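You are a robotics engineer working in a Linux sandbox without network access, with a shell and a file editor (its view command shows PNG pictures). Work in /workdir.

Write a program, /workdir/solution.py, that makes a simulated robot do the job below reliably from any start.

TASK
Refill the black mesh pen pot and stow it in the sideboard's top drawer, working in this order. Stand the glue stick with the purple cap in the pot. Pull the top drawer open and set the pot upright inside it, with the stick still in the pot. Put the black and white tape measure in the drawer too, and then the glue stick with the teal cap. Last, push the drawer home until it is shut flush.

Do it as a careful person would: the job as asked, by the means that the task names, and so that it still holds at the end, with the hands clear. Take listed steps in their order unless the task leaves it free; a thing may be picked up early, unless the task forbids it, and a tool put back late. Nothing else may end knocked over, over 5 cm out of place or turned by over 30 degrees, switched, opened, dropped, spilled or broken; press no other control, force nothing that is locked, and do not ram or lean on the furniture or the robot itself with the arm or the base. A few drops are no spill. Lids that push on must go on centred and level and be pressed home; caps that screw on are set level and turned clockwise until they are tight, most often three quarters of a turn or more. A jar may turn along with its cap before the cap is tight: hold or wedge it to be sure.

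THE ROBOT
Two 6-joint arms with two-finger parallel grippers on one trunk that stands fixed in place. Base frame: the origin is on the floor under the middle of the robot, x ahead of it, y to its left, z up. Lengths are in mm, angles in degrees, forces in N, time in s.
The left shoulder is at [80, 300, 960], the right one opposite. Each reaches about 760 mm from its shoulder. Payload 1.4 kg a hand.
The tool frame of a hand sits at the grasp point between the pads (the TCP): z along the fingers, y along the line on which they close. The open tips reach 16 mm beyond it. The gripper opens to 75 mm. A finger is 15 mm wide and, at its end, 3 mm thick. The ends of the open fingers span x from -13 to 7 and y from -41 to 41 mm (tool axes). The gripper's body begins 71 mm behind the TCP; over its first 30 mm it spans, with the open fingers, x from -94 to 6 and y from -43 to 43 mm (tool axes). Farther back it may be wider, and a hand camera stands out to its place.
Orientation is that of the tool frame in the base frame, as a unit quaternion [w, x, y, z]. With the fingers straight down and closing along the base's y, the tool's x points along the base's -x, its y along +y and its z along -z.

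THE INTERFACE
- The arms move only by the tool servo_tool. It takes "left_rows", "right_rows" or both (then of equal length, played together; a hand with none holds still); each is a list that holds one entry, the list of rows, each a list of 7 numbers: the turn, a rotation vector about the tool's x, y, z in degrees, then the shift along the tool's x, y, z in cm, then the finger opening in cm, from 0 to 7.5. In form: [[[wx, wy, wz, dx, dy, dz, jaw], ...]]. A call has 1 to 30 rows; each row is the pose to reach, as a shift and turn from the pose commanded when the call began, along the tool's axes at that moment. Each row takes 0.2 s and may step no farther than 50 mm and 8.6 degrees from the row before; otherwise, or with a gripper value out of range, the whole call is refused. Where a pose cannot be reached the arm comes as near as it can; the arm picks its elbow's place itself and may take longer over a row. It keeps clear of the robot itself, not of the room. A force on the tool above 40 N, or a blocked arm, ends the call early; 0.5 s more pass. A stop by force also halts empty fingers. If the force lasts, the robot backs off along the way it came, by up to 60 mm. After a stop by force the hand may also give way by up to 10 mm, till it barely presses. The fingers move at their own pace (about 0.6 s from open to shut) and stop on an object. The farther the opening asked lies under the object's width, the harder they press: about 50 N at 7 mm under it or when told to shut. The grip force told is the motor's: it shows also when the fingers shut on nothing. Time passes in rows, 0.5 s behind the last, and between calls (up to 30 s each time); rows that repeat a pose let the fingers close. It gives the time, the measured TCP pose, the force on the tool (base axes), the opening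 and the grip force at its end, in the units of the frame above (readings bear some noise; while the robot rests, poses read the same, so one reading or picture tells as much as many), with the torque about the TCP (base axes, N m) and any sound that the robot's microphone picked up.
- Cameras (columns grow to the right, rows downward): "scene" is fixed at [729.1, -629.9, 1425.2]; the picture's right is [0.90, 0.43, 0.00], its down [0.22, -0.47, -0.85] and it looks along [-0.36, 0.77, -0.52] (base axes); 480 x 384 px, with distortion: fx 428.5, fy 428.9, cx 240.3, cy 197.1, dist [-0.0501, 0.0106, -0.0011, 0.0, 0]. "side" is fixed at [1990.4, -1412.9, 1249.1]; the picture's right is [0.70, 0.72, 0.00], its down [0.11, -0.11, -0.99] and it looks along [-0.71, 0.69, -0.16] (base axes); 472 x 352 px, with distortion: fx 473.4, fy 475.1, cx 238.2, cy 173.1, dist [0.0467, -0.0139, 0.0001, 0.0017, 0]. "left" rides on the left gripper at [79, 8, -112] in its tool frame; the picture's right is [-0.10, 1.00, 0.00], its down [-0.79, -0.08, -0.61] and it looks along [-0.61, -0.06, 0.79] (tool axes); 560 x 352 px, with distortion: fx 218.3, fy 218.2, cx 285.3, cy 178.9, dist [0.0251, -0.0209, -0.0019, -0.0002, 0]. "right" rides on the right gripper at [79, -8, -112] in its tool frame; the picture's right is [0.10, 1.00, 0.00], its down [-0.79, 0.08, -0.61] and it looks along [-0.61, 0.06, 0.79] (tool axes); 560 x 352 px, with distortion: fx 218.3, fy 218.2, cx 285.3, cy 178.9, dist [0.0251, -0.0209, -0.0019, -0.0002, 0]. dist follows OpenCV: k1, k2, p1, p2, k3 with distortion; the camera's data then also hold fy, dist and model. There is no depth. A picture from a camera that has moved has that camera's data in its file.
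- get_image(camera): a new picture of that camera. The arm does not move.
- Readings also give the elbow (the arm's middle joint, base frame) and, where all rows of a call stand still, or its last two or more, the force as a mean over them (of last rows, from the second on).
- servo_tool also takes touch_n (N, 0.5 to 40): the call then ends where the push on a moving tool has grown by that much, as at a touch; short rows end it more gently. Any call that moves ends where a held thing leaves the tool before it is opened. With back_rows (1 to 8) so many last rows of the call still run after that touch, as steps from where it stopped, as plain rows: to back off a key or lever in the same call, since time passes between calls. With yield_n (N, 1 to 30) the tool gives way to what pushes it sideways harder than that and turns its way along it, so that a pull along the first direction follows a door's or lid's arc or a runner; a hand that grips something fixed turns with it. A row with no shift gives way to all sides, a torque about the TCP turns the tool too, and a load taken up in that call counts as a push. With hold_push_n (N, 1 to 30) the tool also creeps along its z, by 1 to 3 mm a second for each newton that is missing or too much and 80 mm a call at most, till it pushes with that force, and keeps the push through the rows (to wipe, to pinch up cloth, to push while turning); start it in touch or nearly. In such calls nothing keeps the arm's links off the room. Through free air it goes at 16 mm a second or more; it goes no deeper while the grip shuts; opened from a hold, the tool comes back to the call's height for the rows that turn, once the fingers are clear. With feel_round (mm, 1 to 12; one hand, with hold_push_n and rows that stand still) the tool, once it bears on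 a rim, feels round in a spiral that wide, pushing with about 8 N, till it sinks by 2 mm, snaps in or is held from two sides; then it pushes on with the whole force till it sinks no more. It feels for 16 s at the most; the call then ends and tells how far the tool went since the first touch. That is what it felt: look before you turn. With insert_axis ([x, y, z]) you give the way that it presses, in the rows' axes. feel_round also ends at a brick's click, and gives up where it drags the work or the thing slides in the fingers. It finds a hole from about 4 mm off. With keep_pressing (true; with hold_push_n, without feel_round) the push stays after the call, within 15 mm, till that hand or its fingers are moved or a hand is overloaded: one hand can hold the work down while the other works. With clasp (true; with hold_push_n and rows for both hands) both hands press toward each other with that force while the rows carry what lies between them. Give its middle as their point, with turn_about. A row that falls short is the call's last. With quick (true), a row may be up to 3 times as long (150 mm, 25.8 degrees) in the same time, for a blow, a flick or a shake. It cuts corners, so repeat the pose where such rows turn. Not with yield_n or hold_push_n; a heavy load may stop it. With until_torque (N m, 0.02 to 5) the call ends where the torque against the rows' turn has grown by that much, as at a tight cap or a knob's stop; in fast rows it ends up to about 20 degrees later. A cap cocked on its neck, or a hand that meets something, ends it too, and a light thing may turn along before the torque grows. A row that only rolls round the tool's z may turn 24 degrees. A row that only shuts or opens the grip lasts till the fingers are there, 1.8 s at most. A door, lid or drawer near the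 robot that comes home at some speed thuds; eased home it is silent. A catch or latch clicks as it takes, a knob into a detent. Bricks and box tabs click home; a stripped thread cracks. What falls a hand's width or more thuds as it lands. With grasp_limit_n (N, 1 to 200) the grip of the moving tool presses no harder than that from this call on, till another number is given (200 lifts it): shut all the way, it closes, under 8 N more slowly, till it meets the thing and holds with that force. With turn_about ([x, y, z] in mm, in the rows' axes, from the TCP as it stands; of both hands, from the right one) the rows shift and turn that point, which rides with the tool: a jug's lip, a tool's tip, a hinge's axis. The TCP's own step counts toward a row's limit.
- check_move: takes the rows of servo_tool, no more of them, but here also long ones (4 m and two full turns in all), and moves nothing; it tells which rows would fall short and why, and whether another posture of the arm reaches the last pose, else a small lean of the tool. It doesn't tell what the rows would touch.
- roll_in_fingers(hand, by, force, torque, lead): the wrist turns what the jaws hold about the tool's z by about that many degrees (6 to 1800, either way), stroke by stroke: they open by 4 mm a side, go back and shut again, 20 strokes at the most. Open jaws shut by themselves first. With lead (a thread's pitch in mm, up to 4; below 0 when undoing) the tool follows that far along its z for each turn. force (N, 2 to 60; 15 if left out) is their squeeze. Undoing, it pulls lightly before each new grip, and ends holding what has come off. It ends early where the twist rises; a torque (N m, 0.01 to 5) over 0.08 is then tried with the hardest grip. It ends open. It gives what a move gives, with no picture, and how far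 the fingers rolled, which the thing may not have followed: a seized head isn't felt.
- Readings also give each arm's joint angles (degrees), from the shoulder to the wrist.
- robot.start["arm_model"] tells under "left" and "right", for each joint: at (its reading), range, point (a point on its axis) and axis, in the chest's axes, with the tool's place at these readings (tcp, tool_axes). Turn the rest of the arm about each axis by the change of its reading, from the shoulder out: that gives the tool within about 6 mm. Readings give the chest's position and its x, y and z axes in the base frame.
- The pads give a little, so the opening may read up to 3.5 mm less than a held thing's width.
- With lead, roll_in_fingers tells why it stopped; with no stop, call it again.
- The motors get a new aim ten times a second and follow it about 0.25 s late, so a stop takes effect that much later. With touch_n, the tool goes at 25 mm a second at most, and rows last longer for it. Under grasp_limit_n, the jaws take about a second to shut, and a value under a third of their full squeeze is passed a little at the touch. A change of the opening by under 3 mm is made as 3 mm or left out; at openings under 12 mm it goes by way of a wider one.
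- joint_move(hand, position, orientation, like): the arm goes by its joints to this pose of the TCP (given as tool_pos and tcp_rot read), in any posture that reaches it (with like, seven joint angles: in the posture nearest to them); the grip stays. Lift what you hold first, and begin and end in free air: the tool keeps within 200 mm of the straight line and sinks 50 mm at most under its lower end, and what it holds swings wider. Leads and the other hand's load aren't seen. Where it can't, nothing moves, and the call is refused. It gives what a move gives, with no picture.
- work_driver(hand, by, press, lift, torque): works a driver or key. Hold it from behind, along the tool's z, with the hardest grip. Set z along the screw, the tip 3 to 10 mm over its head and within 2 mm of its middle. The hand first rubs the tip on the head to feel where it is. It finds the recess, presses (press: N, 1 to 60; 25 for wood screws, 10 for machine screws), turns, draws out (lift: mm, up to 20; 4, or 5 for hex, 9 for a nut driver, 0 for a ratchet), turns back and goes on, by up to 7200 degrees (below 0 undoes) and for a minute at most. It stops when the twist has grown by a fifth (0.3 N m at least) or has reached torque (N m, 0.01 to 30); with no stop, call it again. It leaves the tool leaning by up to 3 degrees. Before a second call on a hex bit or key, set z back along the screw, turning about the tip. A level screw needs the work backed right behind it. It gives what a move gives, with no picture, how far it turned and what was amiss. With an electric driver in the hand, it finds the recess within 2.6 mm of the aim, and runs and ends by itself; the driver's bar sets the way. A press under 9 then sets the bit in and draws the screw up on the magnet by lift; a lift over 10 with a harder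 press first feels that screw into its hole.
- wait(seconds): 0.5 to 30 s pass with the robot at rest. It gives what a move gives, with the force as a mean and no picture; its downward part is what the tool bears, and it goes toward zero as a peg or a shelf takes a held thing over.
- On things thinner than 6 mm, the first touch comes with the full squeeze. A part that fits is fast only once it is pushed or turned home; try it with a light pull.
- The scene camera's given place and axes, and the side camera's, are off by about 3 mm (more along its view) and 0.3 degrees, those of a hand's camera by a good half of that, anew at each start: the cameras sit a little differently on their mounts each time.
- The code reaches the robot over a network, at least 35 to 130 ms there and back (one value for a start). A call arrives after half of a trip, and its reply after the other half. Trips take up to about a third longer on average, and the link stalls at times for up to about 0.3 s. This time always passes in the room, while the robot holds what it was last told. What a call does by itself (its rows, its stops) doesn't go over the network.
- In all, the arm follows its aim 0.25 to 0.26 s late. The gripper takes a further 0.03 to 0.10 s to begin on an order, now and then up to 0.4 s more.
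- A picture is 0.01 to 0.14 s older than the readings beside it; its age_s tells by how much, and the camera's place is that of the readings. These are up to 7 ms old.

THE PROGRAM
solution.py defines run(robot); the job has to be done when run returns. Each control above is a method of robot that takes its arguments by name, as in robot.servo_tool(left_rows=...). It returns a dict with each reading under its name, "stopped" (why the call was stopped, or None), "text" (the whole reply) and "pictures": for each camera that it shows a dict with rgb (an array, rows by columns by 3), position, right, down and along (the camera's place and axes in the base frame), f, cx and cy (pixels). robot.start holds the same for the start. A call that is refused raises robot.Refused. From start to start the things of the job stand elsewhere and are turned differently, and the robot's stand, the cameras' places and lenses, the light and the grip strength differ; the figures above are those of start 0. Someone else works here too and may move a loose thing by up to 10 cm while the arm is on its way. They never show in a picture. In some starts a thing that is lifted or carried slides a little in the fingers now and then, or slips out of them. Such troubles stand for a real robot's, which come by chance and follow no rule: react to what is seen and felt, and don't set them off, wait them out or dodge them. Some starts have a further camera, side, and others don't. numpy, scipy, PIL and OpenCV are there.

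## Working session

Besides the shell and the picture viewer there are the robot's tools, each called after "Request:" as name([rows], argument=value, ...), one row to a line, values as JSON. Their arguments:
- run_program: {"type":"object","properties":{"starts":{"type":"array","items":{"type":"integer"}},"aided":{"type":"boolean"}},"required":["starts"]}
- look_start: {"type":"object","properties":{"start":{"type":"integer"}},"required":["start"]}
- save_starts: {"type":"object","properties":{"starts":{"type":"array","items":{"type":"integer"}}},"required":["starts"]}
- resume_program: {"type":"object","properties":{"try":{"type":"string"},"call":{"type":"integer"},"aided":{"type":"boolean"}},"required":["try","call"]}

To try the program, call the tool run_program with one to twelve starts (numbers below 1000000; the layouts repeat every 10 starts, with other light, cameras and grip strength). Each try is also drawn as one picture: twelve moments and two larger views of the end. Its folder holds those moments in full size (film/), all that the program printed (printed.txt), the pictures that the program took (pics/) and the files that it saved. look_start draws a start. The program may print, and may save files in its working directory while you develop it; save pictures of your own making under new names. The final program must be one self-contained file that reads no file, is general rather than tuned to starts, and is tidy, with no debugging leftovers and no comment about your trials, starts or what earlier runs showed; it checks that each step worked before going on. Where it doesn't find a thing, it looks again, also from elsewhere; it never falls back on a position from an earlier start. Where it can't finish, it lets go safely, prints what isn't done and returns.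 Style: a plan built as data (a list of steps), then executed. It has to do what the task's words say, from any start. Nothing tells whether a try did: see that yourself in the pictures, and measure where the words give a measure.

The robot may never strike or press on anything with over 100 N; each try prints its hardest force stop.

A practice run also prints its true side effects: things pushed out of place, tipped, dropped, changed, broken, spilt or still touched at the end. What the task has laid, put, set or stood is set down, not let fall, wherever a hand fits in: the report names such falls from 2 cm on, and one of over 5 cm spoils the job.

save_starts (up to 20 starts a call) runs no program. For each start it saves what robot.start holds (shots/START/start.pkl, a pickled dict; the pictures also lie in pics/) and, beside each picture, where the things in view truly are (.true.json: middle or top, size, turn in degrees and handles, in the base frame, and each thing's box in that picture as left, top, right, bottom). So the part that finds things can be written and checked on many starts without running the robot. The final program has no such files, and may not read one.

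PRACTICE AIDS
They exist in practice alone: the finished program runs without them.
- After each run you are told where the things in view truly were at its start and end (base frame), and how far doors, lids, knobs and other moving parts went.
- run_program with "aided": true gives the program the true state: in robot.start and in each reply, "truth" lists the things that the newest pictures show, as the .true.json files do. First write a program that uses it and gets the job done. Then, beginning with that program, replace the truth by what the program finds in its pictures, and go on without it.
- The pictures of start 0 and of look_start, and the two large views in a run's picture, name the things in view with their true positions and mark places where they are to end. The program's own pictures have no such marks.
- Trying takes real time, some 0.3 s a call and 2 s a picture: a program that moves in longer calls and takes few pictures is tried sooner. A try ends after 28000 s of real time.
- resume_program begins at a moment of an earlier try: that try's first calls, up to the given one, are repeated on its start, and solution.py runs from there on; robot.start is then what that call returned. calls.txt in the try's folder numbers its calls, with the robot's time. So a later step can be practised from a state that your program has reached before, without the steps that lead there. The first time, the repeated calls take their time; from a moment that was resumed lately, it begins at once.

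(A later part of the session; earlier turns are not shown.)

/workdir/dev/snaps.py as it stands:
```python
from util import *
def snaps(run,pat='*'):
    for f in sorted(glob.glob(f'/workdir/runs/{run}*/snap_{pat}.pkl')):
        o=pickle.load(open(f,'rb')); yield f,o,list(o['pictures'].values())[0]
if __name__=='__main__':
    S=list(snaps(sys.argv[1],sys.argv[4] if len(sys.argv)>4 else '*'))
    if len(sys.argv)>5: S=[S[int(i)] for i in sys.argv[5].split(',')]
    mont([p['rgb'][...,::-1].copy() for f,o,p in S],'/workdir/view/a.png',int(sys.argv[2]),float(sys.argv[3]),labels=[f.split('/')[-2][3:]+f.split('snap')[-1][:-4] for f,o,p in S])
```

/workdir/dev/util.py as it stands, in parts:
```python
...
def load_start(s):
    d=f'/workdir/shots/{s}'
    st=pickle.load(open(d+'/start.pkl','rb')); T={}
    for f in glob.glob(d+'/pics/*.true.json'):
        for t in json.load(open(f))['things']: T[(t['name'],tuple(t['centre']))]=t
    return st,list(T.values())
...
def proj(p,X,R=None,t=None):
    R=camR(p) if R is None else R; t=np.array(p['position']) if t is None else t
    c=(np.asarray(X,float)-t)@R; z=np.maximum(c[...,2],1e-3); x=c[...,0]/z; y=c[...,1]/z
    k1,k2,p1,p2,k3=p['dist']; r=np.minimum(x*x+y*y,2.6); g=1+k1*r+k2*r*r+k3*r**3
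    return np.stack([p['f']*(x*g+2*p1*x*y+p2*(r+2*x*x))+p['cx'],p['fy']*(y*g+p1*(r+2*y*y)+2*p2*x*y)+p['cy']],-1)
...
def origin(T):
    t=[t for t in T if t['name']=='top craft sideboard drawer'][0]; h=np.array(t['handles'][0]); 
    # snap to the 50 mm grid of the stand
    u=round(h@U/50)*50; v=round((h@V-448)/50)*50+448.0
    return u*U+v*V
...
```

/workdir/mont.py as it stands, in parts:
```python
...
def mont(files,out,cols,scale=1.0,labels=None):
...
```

```bash
cd /workdir/dev; python3 - <<'E'
from snaps import *
np.set_printoptions(precision=1,suppress=True,linewidth=200)
for r in ('006_start3','006_start4','006_start6','006_start7'):
    for f,o,p in snaps(r,'*right*'):
        a=o['arms']['right']; print(f.split('/')[-2][4:],f.split('snap_')[-1][:-4].ljust(26),np.array(a['q']),a['aim'],a['p']-a['aim'][:3])
E
cat ../runs/006_start7/calls.txt | tail -22 | cut -c1-200; python3 -c "
import pickle
s=pickle.load(open('/workdir/shots/0/start.pkl','rb')); print(s['arm_model']['right']); print(s['text'] if 'text' in s else s.keys())"
```

```text
start3 003_right_front            [  7.  -14.    0.  135.5  38.7  75.5 -35.1] [ 300. -250.  900.   45.   25.    0.] [ 0.4 -3.   0.1]
start3 020_right_front            [ 27.7  30.7   0.  135.3 -29.5  78.4 -11.8] [408.4 -86.6 760.   45.   45.    0. ] [-0.6 -3.2  1. ]
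start3 021_right_knob             [ 23.1  77.3   0.   86.7 -41.3  50.2  15.9] [515.1  19.4 656.9  50.   60.   35. ] [-0.9 -0.2  1.4]
start3 022_right_knob             [ 24.6  83.    0.   72.3 -34.   50.8  17.4] [541.8  48.8 653.2  50.   60.   35. ] [ 0.7 -1.4  4.4]
start3 023_right_at-knob          [ 24.3  86.4   0.   62.3 -22.9  48.1  17.7] [561.9  66.9 660.   50.   60.   35. ] [-13.6 -13.3  -6.3]
start3 024_right_held-knob        [ 24.9  86.4   0.   61.8 -22.5  45.2  19. ] [561.9  66.9 660.   50.   60.   35. ] [-23.7  -4.   -0.2]
start3 025_right_pulled           [  5.4  68.2   0.  136.3 -68.6  36.1   0.2] [ 356.8 -138.2  660.    50.    60.    35. ] [-4.7  0.8 -3.9]
start3 066_right_knob-open        [ -2.9  59.    0.  130.8 -46.   29.6 -11.3] [ 389.3 -176.4  685.    50.    60.    35. ] [ 2.7 -0.2  1.3]
start3 067_right_at-knob-open     [  5.9  68.2   0.  134.6 -68.9  35.5   0.9] [ 362.5 -132.5  660.    50.    60.    35. ] [-0.4  0.  -0.7]
start3 068_right_knob             [ 24.8  77.8   0.   84.7 -43.   45.7  17.5] [514.5  19.5 660.   50.   60.   35. ] [-10.1  24.6  12.8]
start4 003_right_front            [  7.3 -14.1   0.  135.7  38.2  75.5 -34.4] [ 300. -250.  900.   45.   25.    0.] [ 0.8 -1.3  0. ]
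start4 020_right_front            [ 27.9  30.8   0.  135.3 -29.7  78.2 -11.8] [408.4 -86.6 760.   45.   45.    0. ] [-1.4 -1.7  0.6]
start4 021_right_knob             [ 23.   77.2   0.   86.4 -41.   49.8  16.1] [513.4  18.6 656.9  50.   60.   35. ] [1.5 1.3 3.5]
start4 022_right_knob             [ 24.6  82.9   0.   72.2 -33.5  50.6  17.4] [541.2  48.9 655.4  50.   60.   35. ] [ 0.8 -0.9  3.2]
start4 023_right_at-knob          [ 25.5  87.3   0.   60.5 -27.1  51.4  18. ] [558.2  67.1 652.5  50.   60.   35. ] [ 4.5 -0.1  9.1]
start4 024_right_held-knob        [ 25.9  87.2   0.   60.5 -27.8  50.1  19.1] [558.2  67.1 652.5  50.   60.   35. ] [ 0.1  5.6 12.7]
start4 025_right_pulled           [  7.3  69.7   0.  134.1 -73.3  36.9   4.7] [ 353.1 -138.   652.5   50.    60.    35. ] [12.3 13.4  6.5]
start4 066_right_knob-open        [ -2.9  60.3   0.  130.7 -47.2  29.7 -11.4] [ 385.6 -176.2  677.5   50.    60.    35. ] [ 4.7 -0.4  3.7]
start4 067_right_at-knob-open     [  5.9  70.3   0.  134.2 -70.7  35.5   0.8] [ 355.6 -132.1  649.    50.    60.    35. ] [ 3.1 -0.5  2.9]
start4 068_right_knob             [ 23.1  78.5   0.   85.7 -40.5  49.9  16.9] [514.5  19.5 660.   50.   60.   35. ] [-3.4  0.1 -8.4]
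start6 003_right_front            [  7.3 -14.    0.  135.6  38.3  75.5 -34.5] [ 300. -250.  900.   45.   25.    0.] [ 0.8 -1.5 -0.2]
start6 020_right_front            [ 46.   29.3   0.  138.2 -32.9  90.8   0.9] [338.4 -15.6 760.   45.   45.    0. ] [1.9 3.  4. ]
start6 021_right_knob             [ 35.2  75.5   0.   95.3 -52.4  60.   23.5] [444.6  89.5 656.2  50.   60.   35. ] [-0.8  1.2  2.5]
start6 022_right_knob             [ 36.   79.6   0.   82.5 -44.3  60.4  24.1] [469.5 119.4 654.6  50.   60.   35. ] [ 1.4 -0.6  4.5]
start6 023_right_at-knob          [ 36.4  83.5   0.   71.8 -37.6  61.2  24.4] [489.4 138.5 654.1  50.   60.   35. ] [ 2.  -0.9  4.6]
start6 024_right_held-knob        [ 36.7  83.5   0.   71.6 -38.4  59.5  24.9] [489.4 138.5 654.1  50.   60.   35. ] [-1.8  5.   9.9]
start6 025_right_pulled           [ 31.9  72.5   0.  130.8 -85.9  58.4  23.6] [330.3 -20.6 654.1  50.   60.   35. ] [10.6 16.1  5.7]
start6 066_right_knob-open        [ 20.2  64.6   0.  134.3 -75.4  47.2  14.2] [362.8 -58.8 679.1  50.   60.   35. ] [2.6 0.1 3.7]
start6 067_right_at-knob-open     [ 30.2  72.4   0.  131.8 -84.5  55.7  20.9] [335.9 -15.  654.1  50.   60.   35. ] [ 0.3 -0.9  1.7]
start6 068_right_knob             [ 36.7  75.7   0.   94.  -56.1  55.5  25.5] [444.5  90.5 660.   50.   60.   35. ] [-12.5  24.   17.7]
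start7 003_right_front            [  7.6 -14.2   0.  135.7  38.2  75.5 -34.3] [ 300. -250.  900.   45.   25.    0.] [ 0.8 -0.2  0.3]
start7 020_right_front            [ 38.   35.6   0.  125.2 -25.3  85.5  -4.8] [408.4 -15.6 760.   45.   45.    0. ] [-1.7 -1.2  0.6]
start7 021_right_knob             [ 30.6  81.8   0.   74.8 -37.4  56.4  21.3] [516.3  89.8 655.8  50.   60.   35. ] [-0.9  2.   5.4]
start7 022_right_knob             [ 31.4  89.3   0.   56.6 -26.6  56.8  21.5] [539.7 120.2 654.3  50.   60.   35. ] [ 2.4 -2.7  4. ]
start7 023_right_at-knob          [ 32.3  98.7   0.   36.1 -15.4  57.5  22. ] [560.6 139.3 656.6  50.   60.   35. ] [-1.3 -1.5 -3. ]
start7 024_right_held-knob        [ 32.1  98.7   0.   36.1 -14.3  59.2  21.9] [560.6 139.3 656.6  50.   60.   35. ] [ 2.6 -7.1 -7.5]
start7 025_right_pulled           [ 20.4  71.3   0.  130.5 -76.4  50.9  14.8] [355.6 -65.7 656.6  50.   60.   35. ] [11.8  1.4 -9.6]
start7 066_right_knob-open        [ 10.2  62.1   0.  131.1 -62.9  39.1   5. ] [ 388.1 -103.9  681.6   50.    60.    35. ] [ 4.2 -2.6  2.6]
start7 067_right_at-knob-open     [ 20.3  70.6   0.  131.3 -77.6  47.1  13.9] [359.8 -59.4 654.3  50.   60.   35. ] [ 0.7 -0.9  1.9]
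start7 068_right_knob             [ 31.   82.6   0.   74.  -34.6  55.1  20.5] [514.5  90.5 660.   50.   60.   35. ] [-10.7   2.5  -9.2]
162 217.1 s get_image
163 219.6 s servo_tool
164 219.7 s get_image
165 223.1 s servo_tool
166 223.2 s get_image
167 223.3 s get_image
168 227.3 s servo_tool
169 227.4 s get_image
170 229.9 s servo_tool
171 230.9 s servo_tool
172 231.0 s get_image
173 232.6 s servo_tool
174 237.8 s servo_tool
175 239.8 s servo_tool
176 240.8 s servo_tool
177 241.9 s servo_tool
178 242.9 s servo_tool
179 244.5 s servo_tool
180 246.9 s servo_tool
181 247.0 s get_image
182 249.4 s servo_tool
183 249.5 s get_image
{'at': [-0.08, 26.83, 0.0, 93.28, 59.72, 89.59, -0.35], 'range': [[-148.0, 173.0], [-88.0, 118.0], [0.0, 0.0], [2.0, 175.0], [-88.0, 88.0], [2.0, 178.0], [-118.0, 118.0]], 'point': [[60.0, -300.0, -40.9], [80.0, -300.0, 0.0], [80.0, -300.0, 0.0], [199.1, -300.2, 235.6], [441.2, -300.5, 164.6], [480.9, -300.6, 90.7], [441.5, -300.3, 55.3]], 'axis': [[0.0, 0.0, 1.0], [0.0014, 1.0, 0.0], [0.0, 0.0, 0.0], [0.0014, 1.0, 0.0], [0.0014, 1.0, 0.0], [-1.0, 0.0014, -0.0029], [0.0029, 0.0072, -1.0]], 'slides': [False, False, False, False, False, False, False], 'tcp': [397.9, -299.5, -75.8], 'tool_axes': [[-1.0, -0.0047, -0.0029], [-0.0047, 1.0, 0.0072], [0.0029, 0.0072, -1.0]]}
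clock: 0.0
left_tool_pos: [397.0, 300.8, 884.2]
left_tcp_rot: [0.0, 0.0, 1.0, -0.002]
left_ft_force: [-0.2, 0.1, 0.1]
left_ft_torque: [-0.02, -0.02, -0.03]
left_grip_width: 75.0
left_grasp_force: 0.0
left_joint angles: [-0.3, 26.8, 0.0, 93.4, 59.8, 89.7, -0.3]
left_elbow: [198.8, 301.0, 1196.1]
right_tool_pos: [397.8, -299.5, 884.2]
right_tcp_rot: [0.002, -0.003, 1.0, 0.004]
right_ft_force: [0.2, -0.6, 0.2]
right_ft_torque: [-0.01, 0.03, 0.01]
right_grip_width: 75.0
right_grasp_force: 0.0
right_joint angles: [-0.1, 26.8, 0.0, 93.3, 59.7, 89.6, -0.4]
right_elbow: [198.9, -299.9, 1196.0]
chest position: [0.0, -0.0, 959.9]
chest axes: [[1.0, 0.0, 0.0], [0.0, 1.0, 0.0], [0.0, 0.0, 1.0]]
```

```bash
cd /workdir/dev; python3 - <<'E'
from snaps import *
ims=[];lab=[]
for r in ('006_start4','006_start6','006_start7'):
    for pat in ('*look-purple*','*look-pot*','*look-tape*','*pot-under*'):
        for f,o,p in snaps(r,pat): ims.append(p['rgb'][...,::-1].copy()); lab.append(f[-40:])
mont(ims,'/workdir/view/a.png',4,0.9,lab)
for s in range(10):
    st,T=load_start(s); O=origin(T)
    print(s,[(t['name'][:6],int((np.array(t['centre'])-O)@U),int((np.array(t['centre'])-O)@V),int(t.get('yaw',0))) for t in T if t['centre'][2]>800 and (np.array(t['centre'])-O)@U<100 and 'tag' not in t['name']])
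E
```

```text
0 [('glue s', -287, 288, -44), ('pen po', -105, 157, 120), ('tape m', -438, 95, -5), ('glue s', -364, 225, 131), ('sponge', -270, 101, 0), ('spray ', -270, 361, -45), ('hot gl', 18, 182, 0), ('spray ', -306, 361, 0), ('glue g', 53, 179, 0), ('cordle', 96, 141, -45), ('glue g', 79, 143, 0), ('silico', 89, 141, -135)]
1 [('glue s', -133, 227, 125), ('pen po', -158, 102, -114), ('tape m', -444, 138, 53), ('glue s', -403, 232, -158), ('sponge', -270, 102, 0), ('spray ', -306, 361, 0), ('spray ', -270, 362, -45)]
2 [('glue s', -117, 202, 100), ('pen po', -109, 97, -142), ('tape m', -355, 169, 62), ('glue s', -419, 205, -118), ('sponge', -269, 102, 0), ('spray ', -306, 362, 0), ('spray ', -269, 362, -45)]
3 [('glue s', -267, 185, -155), ('pen po', -127, 73, 141), ('tape m', -523, 109, -173), ('glue s', -354, 252, -178), ('sponge', -270, 101, 0), ('spray ', -306, 361, 0), ('spray ', -270, 361, -45)]
4 [('glue s', -179, 281, -59), ('pen po', -91, 44, -38), ('tape m', -425, 155, 158), ('glue s', -272, 211, 175), ('sponge', -270, 101, 0), ('spray ', -306, 361, 0), ('spray ', -270, 361, -45)]
5 [('glue s', -256, 190, -102), ('pen po', -99, 97, -132), ('tape m', -392, 204, 91), ('glue s', -191, 185, 1), ('sponge', -270, 102, 0), ('spray ', -306, 361, 0), ('spray ', -270, 362, -45)]
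6 [('glue s', -307, 200, 66), ('pen po', -124, 89, -142), ('tape m', -485, 84, -162), ('glue s', -388, 223, -82), ('sponge', -269, 102, 0), ('spray ', -306, 362, 0), ('spray ', -269, 362, -45)]
7 [('glue s', -275, 223, -143), ('pen po', -155, 208, -37), ('tape m', -478, 67, -75), ('glue s', -401, 184, 87), ('sponge', -270, 101, 0), ('spray ', -307, 361, 0), ('spray ', -270, 361, -45)]
8 [('glue s', -195, 83, 121), ('pen po', -75, 93, 46), ('tape m', -522, 100, -92), ('glue s', -378, 143, 101), ('sponge', -270, 102, 0), ('spray ', -306, 361, 0), ('spray ', -270, 362, -45)]
9 [('glue s', -362, 186, -62), ('pen po', -97, 95, 41), ('tape m', -512, 106, 55), ('glue s', -422, 142, -103), ('sponge', -270, 101, 0), ('spray ', -306, 361, 0), ('spray ', -270, 361, -45)]
```

View /workdir/view/a.png

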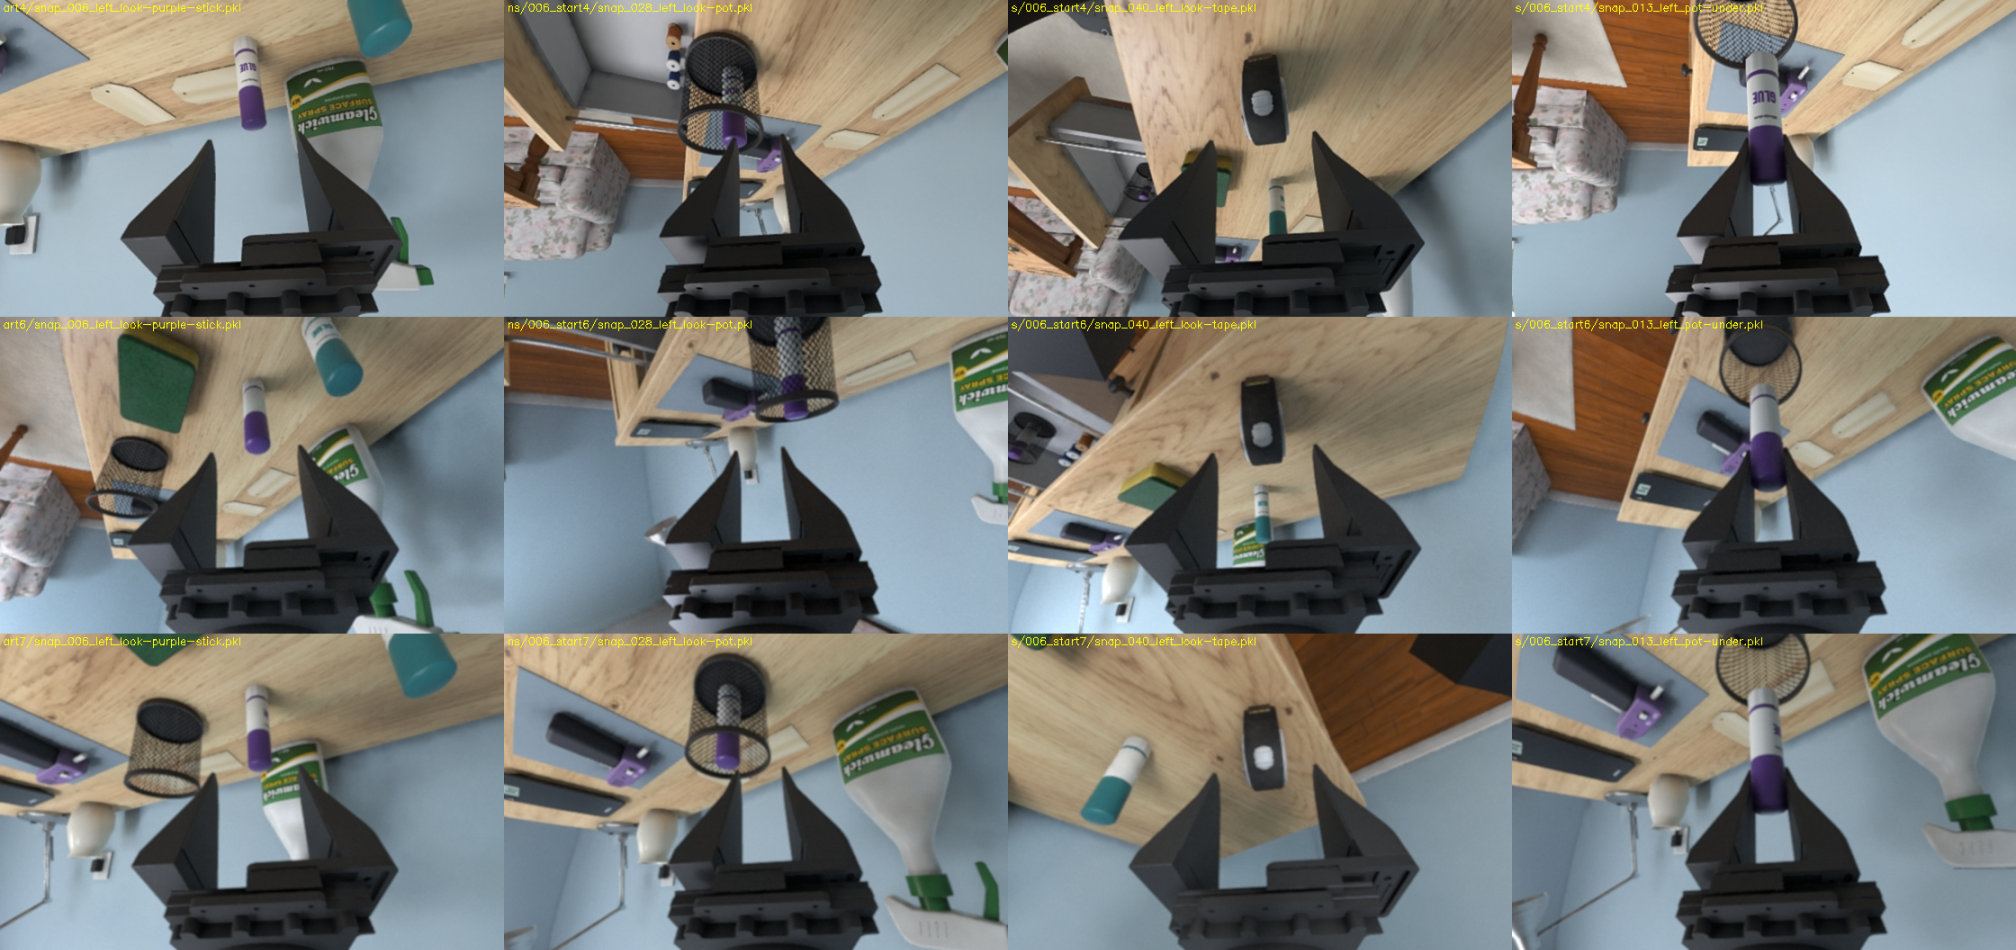

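```bash
cd /workdir/dev; cat > data.py <<'E'
from snaps import *
def named(truth):
    """job things by my names; sticks told apart later by caller"""
    out={}
    for t in truth:
        n={'pen pot':'pot','tape measure':'tape'}.get(t['name'],t['name'])
        if n=='spray bottle' and 'size' in t: n='bottle'
        if n=='glue stick': out.setdefault('sticks',[]).append(t)
        elif n in ('pot','tape','bottle','top craft sideboard drawer'): out.setdefault(n,t)
    return out
def crop(p,X,half,size=160):
    c=proj(p,X); d=(np.array(X)-p['position'])@np.array(p['along']); r=half*p['f']/d
    M=np.array([[2*r/size,0,c[0]-r],[0,2*r/size,c[1]-r]])
    return cv2.warpAffine(p['rgb'][...,::-1],M,(size,size),flags=cv2.INTER_CUBIC|cv2.WARP_INVERSE_MAP)
E
python3 - <<'E'
from data import *
ims=[];lab=[]
for r in ('002','003','005','006_start3','006_start4','006_start6','006_start7'):
    for f,o,p in snaps(r,'*left*'):
        T=named(o.get('truth',[]))
        if 'tape' in T and ('survey' in f or 'teal' in f or 'purple' in f):
            c=np.array(T['tape']['centre']); uv=proj(p,c); d=(c-p['position'])@np.array(p['along'])
            if 20<uv[0]<540 and 20<uv[1]<250 and 0<d<330 and c[2]>800: ims.append(crop(p,c,70)[::-1,::-1].copy()); lab.append('%d'%d)
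ims=ims[:12];lab=lab[:12]
while len(ims)%12: ims.append(ims[0]*0); lab.append('')
for n in ('tape','pot'):
  for s in list(range(11))+list(range(12,20))+[None]*5:
    if s is None: ims.append(ims[0]*0); lab.append(''); continue
    st,T=load_start(s); p=st['pictures']['scene']; T=named(T); ims.append(crop(p,T[n]['centre'],90)); lab.append(str(s))
mont(ims,'/workdir/view/a.png',12,1,lab)
E
```

```text
(no output)
```

View /workdir/view/a.png

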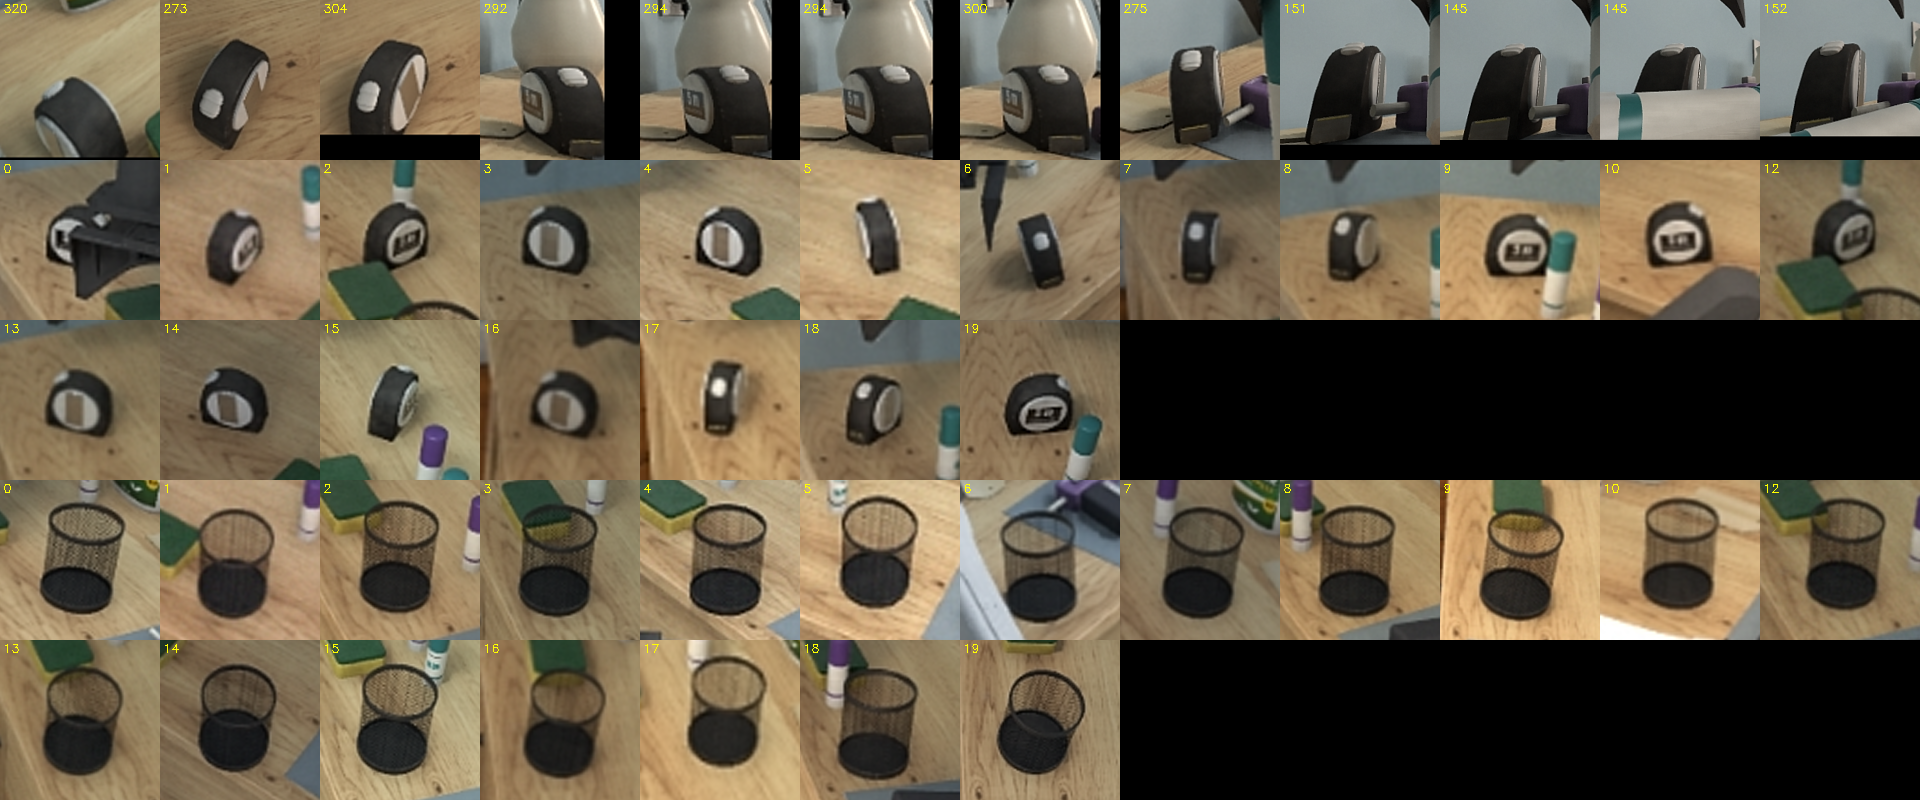

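```bash
cd /workdir/dev; python3 - <<'E'
from data import *
np.set_printoptions(precision=2,suppress=True,linewidth=220)
rows={}
for s in list(range(11))+list(range(12,20)):
    st,T=load_start(s); O=origin(T); N=named(T)
    for cam in ('scene',):
        p=st['pictures'][cam]; im=np.log(p['rgb'].astype(np.float32)+6)
        def col(X):
            uv=proj(p,np.array(X).reshape(-1,3)); ok=(uv[:,0]>1)&(uv[:,0]<im.shape[1]-2)&(uv[:,1]>1)&(uv[:,1]<im.shape[0]-2)
            if not ok.any(): return np.full(3,np.nan)
            c=np.median(im[np.round(uv[ok,1]).astype(int),np.round(uv[ok,0]).astype(int)],0); return np.array([c[1],c[0]-c[1],c[2]-c[1]])
        g=lambda us,vs,z:[O+u*U+v*V+z*Z for u in us for v in vs]
        wood=col(g(range(-650,300,20),range(30,420,20),800)); R=dict(woodabs=wood)
        R['wall']=col(g(range(-650,600,20),[440],850))-wood
        R['front']=col(g(range(-200,600,20),[22],720))-wood
        R['floor']=col(g(range(-1400,-800,20),range(-300,300,50),0))-wood
        for k,t in zip(('purple','teal'),N['sticks']):
            c=np.array(t['centre']); R[k]=col([c+z*Z for z in range(15,40,3)])-wood; R['white'+k]=col([c+z*Z for z in range(-40,-5,3)])-wood
        c=np.array(N['pot']['centre']); R['base']=col([c+[x,y,-45] for x in(-15,0,15) for y in (-15,0,15)])-wood
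        R['mesh']=col([c+[x,y,45] for x in(-15,0,15) for y in (-15,0,15)])-wood
        c=np.array(N['bottle']['centre'])*[1,1,0]; R['label']=col([c+u*U-29*V+z*Z for u in range(-25,30,5) for z in range(830,920,10)])-wood
        R['bottle']=col([c+u*U-15*V+z*Z for u in range(-10,11,5) for z in range(950,990,10)])-wood
        R['sponge']=col([O-270*U+101*V+832*Z])-wood
        for k,v in R.items(): rows.setdefault(k,[]).append(v)
for k,v in rows.items():
    v=np.array(v); print(k.ljust(12),'med',np.nanmedian(v,0),'min',np.nanmin(v,0),'2nd',np.sort(v,0)[1],'max',np.nanmax(v,0))
ims=[];lab=[]
for s in list(range(11))+list(range(12,20)):
    st,T=load_start(s); ims.append(st['pictures']['scene']['rgb'][...,::-1].copy()); lab.append(str(s))
mont(ims,'/workdir/view/a.png',5,.62,lab)
E
```

```text
Traceback (most recent call last):
  File "<stdin>", line 21, in <module>
KeyError: 'bottle'
```

View /workdir/view/a.png

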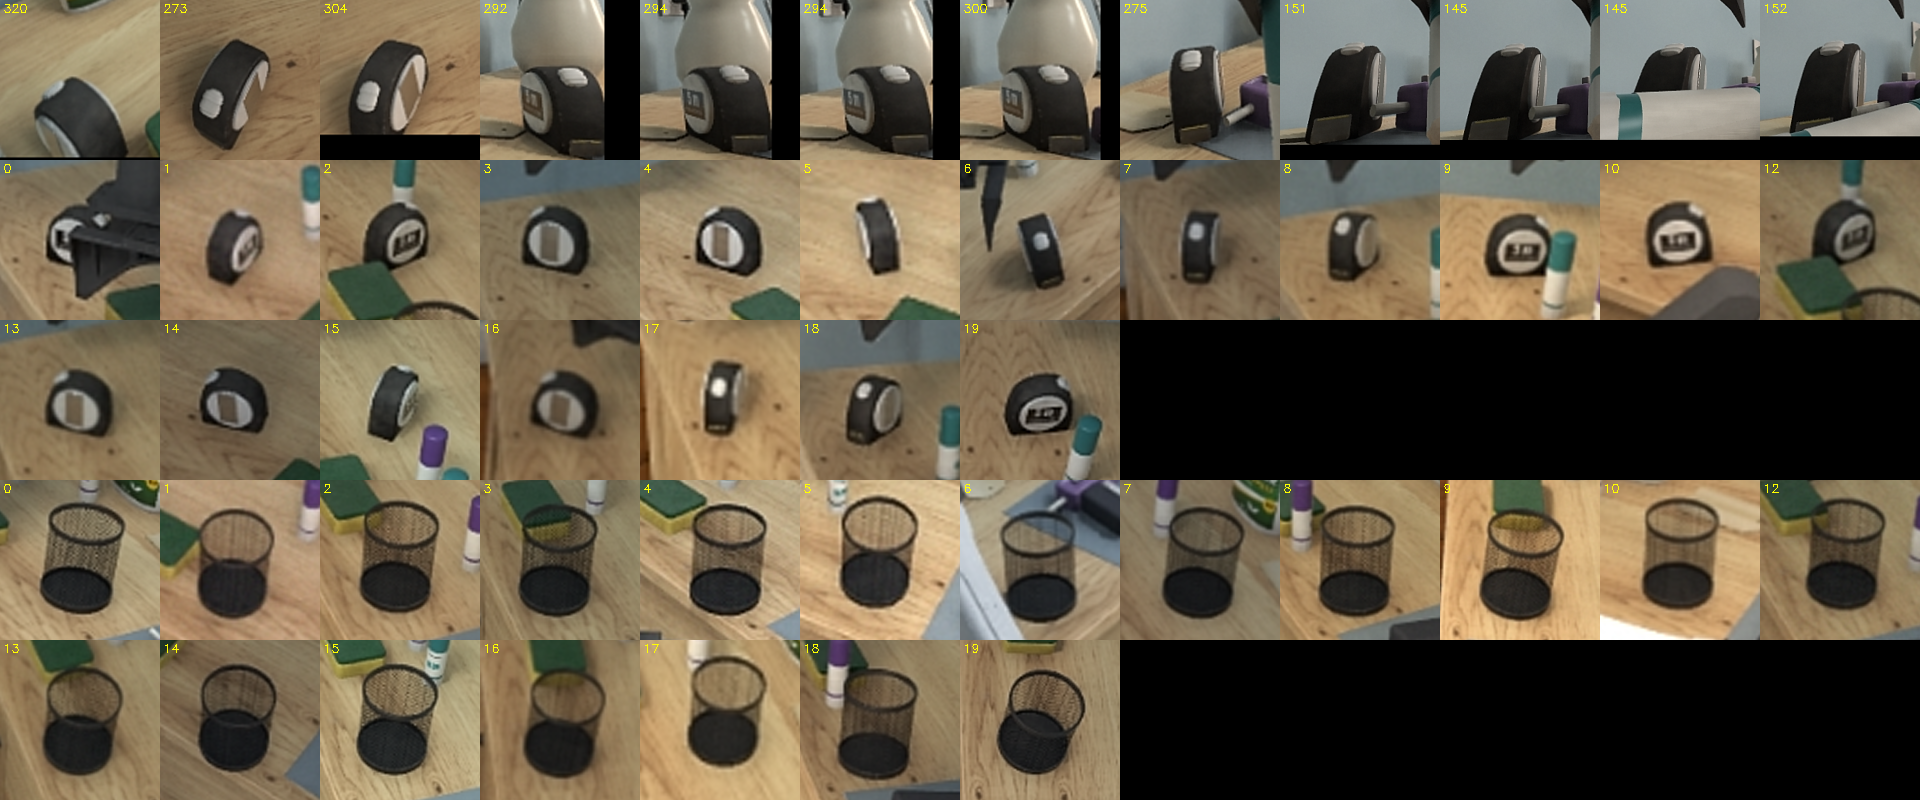

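```bash
cd /workdir/dev; cat > cols.py <<'E'
from data import *
np.set_printoptions(precision=2,suppress=True,linewidth=220)
rows={}
for s in list(range(11))+list(range(12,20)):
    st,T=load_start(s); O=origin(T); N=named(T)
    for cam in ('scene',):
        p=st['pictures'][cam]; im=np.log(p['rgb'].astype(np.float32)+6)
        def col(X):
            uv=proj(p,np.array(X).reshape(-1,3)); ok=(uv[:,0]>1)&(uv[:,0]<im.shape[1]-2)&(uv[:,1]>1)&(uv[:,1]<im.shape[0]-2)
            if not ok.any(): return np.full(3,np.nan)
            c=np.median(im[np.round(uv[ok,1]).astype(int),np.round(uv[ok,0]).astype(int)],0); return np.array([c[1],c[0]-c[1],c[2]-c[1]])
        g=lambda us,vs,z:[O+u*U+v*V+z*Z for u in us for v in vs]
        wood=col(g(range(-650,300,20),range(30,420,20),800)); R=dict(woodabs=wood)
        R['wall']=col(g(range(-650,600,20),[440],850))-wood
        R['front']=col(g(range(-200,600,20),[22],720))-wood
        R['floor']=col(g(range(-1400,-800,20),range(-300,300,50),0))-wood
        for k,t in zip(('purple','teal'),N['sticks']):
            c=np.array(t['centre']); R[k]=col([c+z*Z for z in range(15,40,3)])-wood; R['white'+k]=col([c+z*Z for z in range(-40,-5,3)])-wood
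        c=np.array(N['pot']['centre']); R['base']=col([c+[x,y,-45] for x in(-15,0,15) for y in (-15,0,15)])-wood
        R['mesh']=col([c+[x,y,45] for x in(-15,0,15) for y in (-15,0,15)])-wood
        c=O-270*U+361*V; R['label']=col([c+u*U-29*V+z*Z for u in range(-25,30,5) for z in range(830,920,10)])-wood
        R['bottle']=col([c+u*U-15*V+z*Z for u in range(-10,11,5) for z in range(950,990,10)])-wood
        R['sponge']=col([O-270*U+101*V+832*Z])-wood
        for k,v in R.items(): rows.setdefault(k,[]).append(v)
for k,v in rows.items():
    v=np.array(v); print(k.ljust(12),'med',np.nanmedian(v,0),'10%',np.nanpercentile(v,10,axis=0),'90%',np.nanpercentile(v,90,axis=0),'min',np.nanmin(v,0),'max',np.nanmax(v,0))
ims=[];lab=[]
for s in list(range(11))+list(range(12,20)):
    st,T=load_start(s); ims.append(st['pictures']['scene']['rgb'][...,::-1].copy()); lab.append(str(s))
mont(ims,'/workdir/view/a.png',5,.62,lab)
E
python3 cols.py
```

```text
woodabs      med [ 4.86  0.13 -0.25] 10% [ 4.75  0.08 -0.32] 90% [ 5.07  0.18 -0.21] min [ 4.64  0.05 -0.32] max [ 5.12  0.2  -0.14]
wall         med [ 0.13 -0.23  0.27] 10% [ 0.02 -0.25  0.24] 90% [ 0.19 -0.2   0.28] min [-0.07 -0.27  0.18] max [ 0.26 -0.11  0.29]
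front        med [ 0.06  0.05 -0.07] 10% [-0.02  0.02 -0.09] 90% [ 0.19  0.07 -0.04] min [-0.07  0.02 -0.11] max [0.28 0.09 0.01]
floor        med [-0.95  0.32 -0.29] 10% [-1.19 -0.16 -0.38] 90% [-0.79  0.35  0.25] min [-1.25 -0.2  -0.41] max [-0.72  0.36  0.28]
purple       med [-0.82  0.2   0.82] 10% [-0.93  0.16  0.76] 90% [-0.74  0.23  0.85] min [-0.94  0.14  0.69] max [-0.73  0.26  0.88]
whitepurple  med [ 0.26 -0.11  0.19] 10% [ 0.12 -0.13  0.16] 90% [ 0.36 -0.06  0.22] min [-0.07 -0.13  0.13] max [ 0.46 -0.02  0.24]
teal         med [-0.34 -0.76  0.22] 10% [-0.46 -0.81  0.19] 90% [-0.27 -0.64  0.24] min [-0.69 -0.84  0.18] max [-0.26 -0.56  0.26]
whiteteal    med [ 0.19 -0.13  0.19] 10% [-0.1  -0.15  0.15] 90% [ 0.35 -0.1   0.23] min [-0.81 -0.25  0.14] max [ 0.39 -0.08  0.28]
base         med [-1.23 -0.14  0.24] 10% [-1.32 -0.17  0.21] 90% [-1.14 -0.1   0.26] min [-1.33 -0.18  0.19] max [-1.12 -0.1   0.27]
mesh         med [-0.2   0.02 -0.03] 10% [-0.4  -0.02 -0.07] 90% [-0.14  0.07  0.01] min [-0.46 -0.1  -0.27] max [-0.1   0.08  0.18]
label        med [-0.11 -0.22 -0.13] 10% [-0.28 -0.29 -0.2 ] 90% [ 0.04 -0.1  -0.03] min [-0.37 -0.33 -0.27] max [ 0.22 -0.02 -0.  ]
bottle       med [ 0.33 -0.14  0.22] 10% [ 0.19 -0.15  0.2 ] 90% [ 0.44 -0.12  0.23] min [-0.13 -0.17  0.14] max [ 0.55 -0.08  0.24]
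sponge       med [-0.53 -0.55 -0.01] 10% [-0.62 -0.65 -0.09] 90% [-0.46 -0.05  0.25] min [-0.75 -0.71 -0.11] max [-0.02  0.22  0.81]
```

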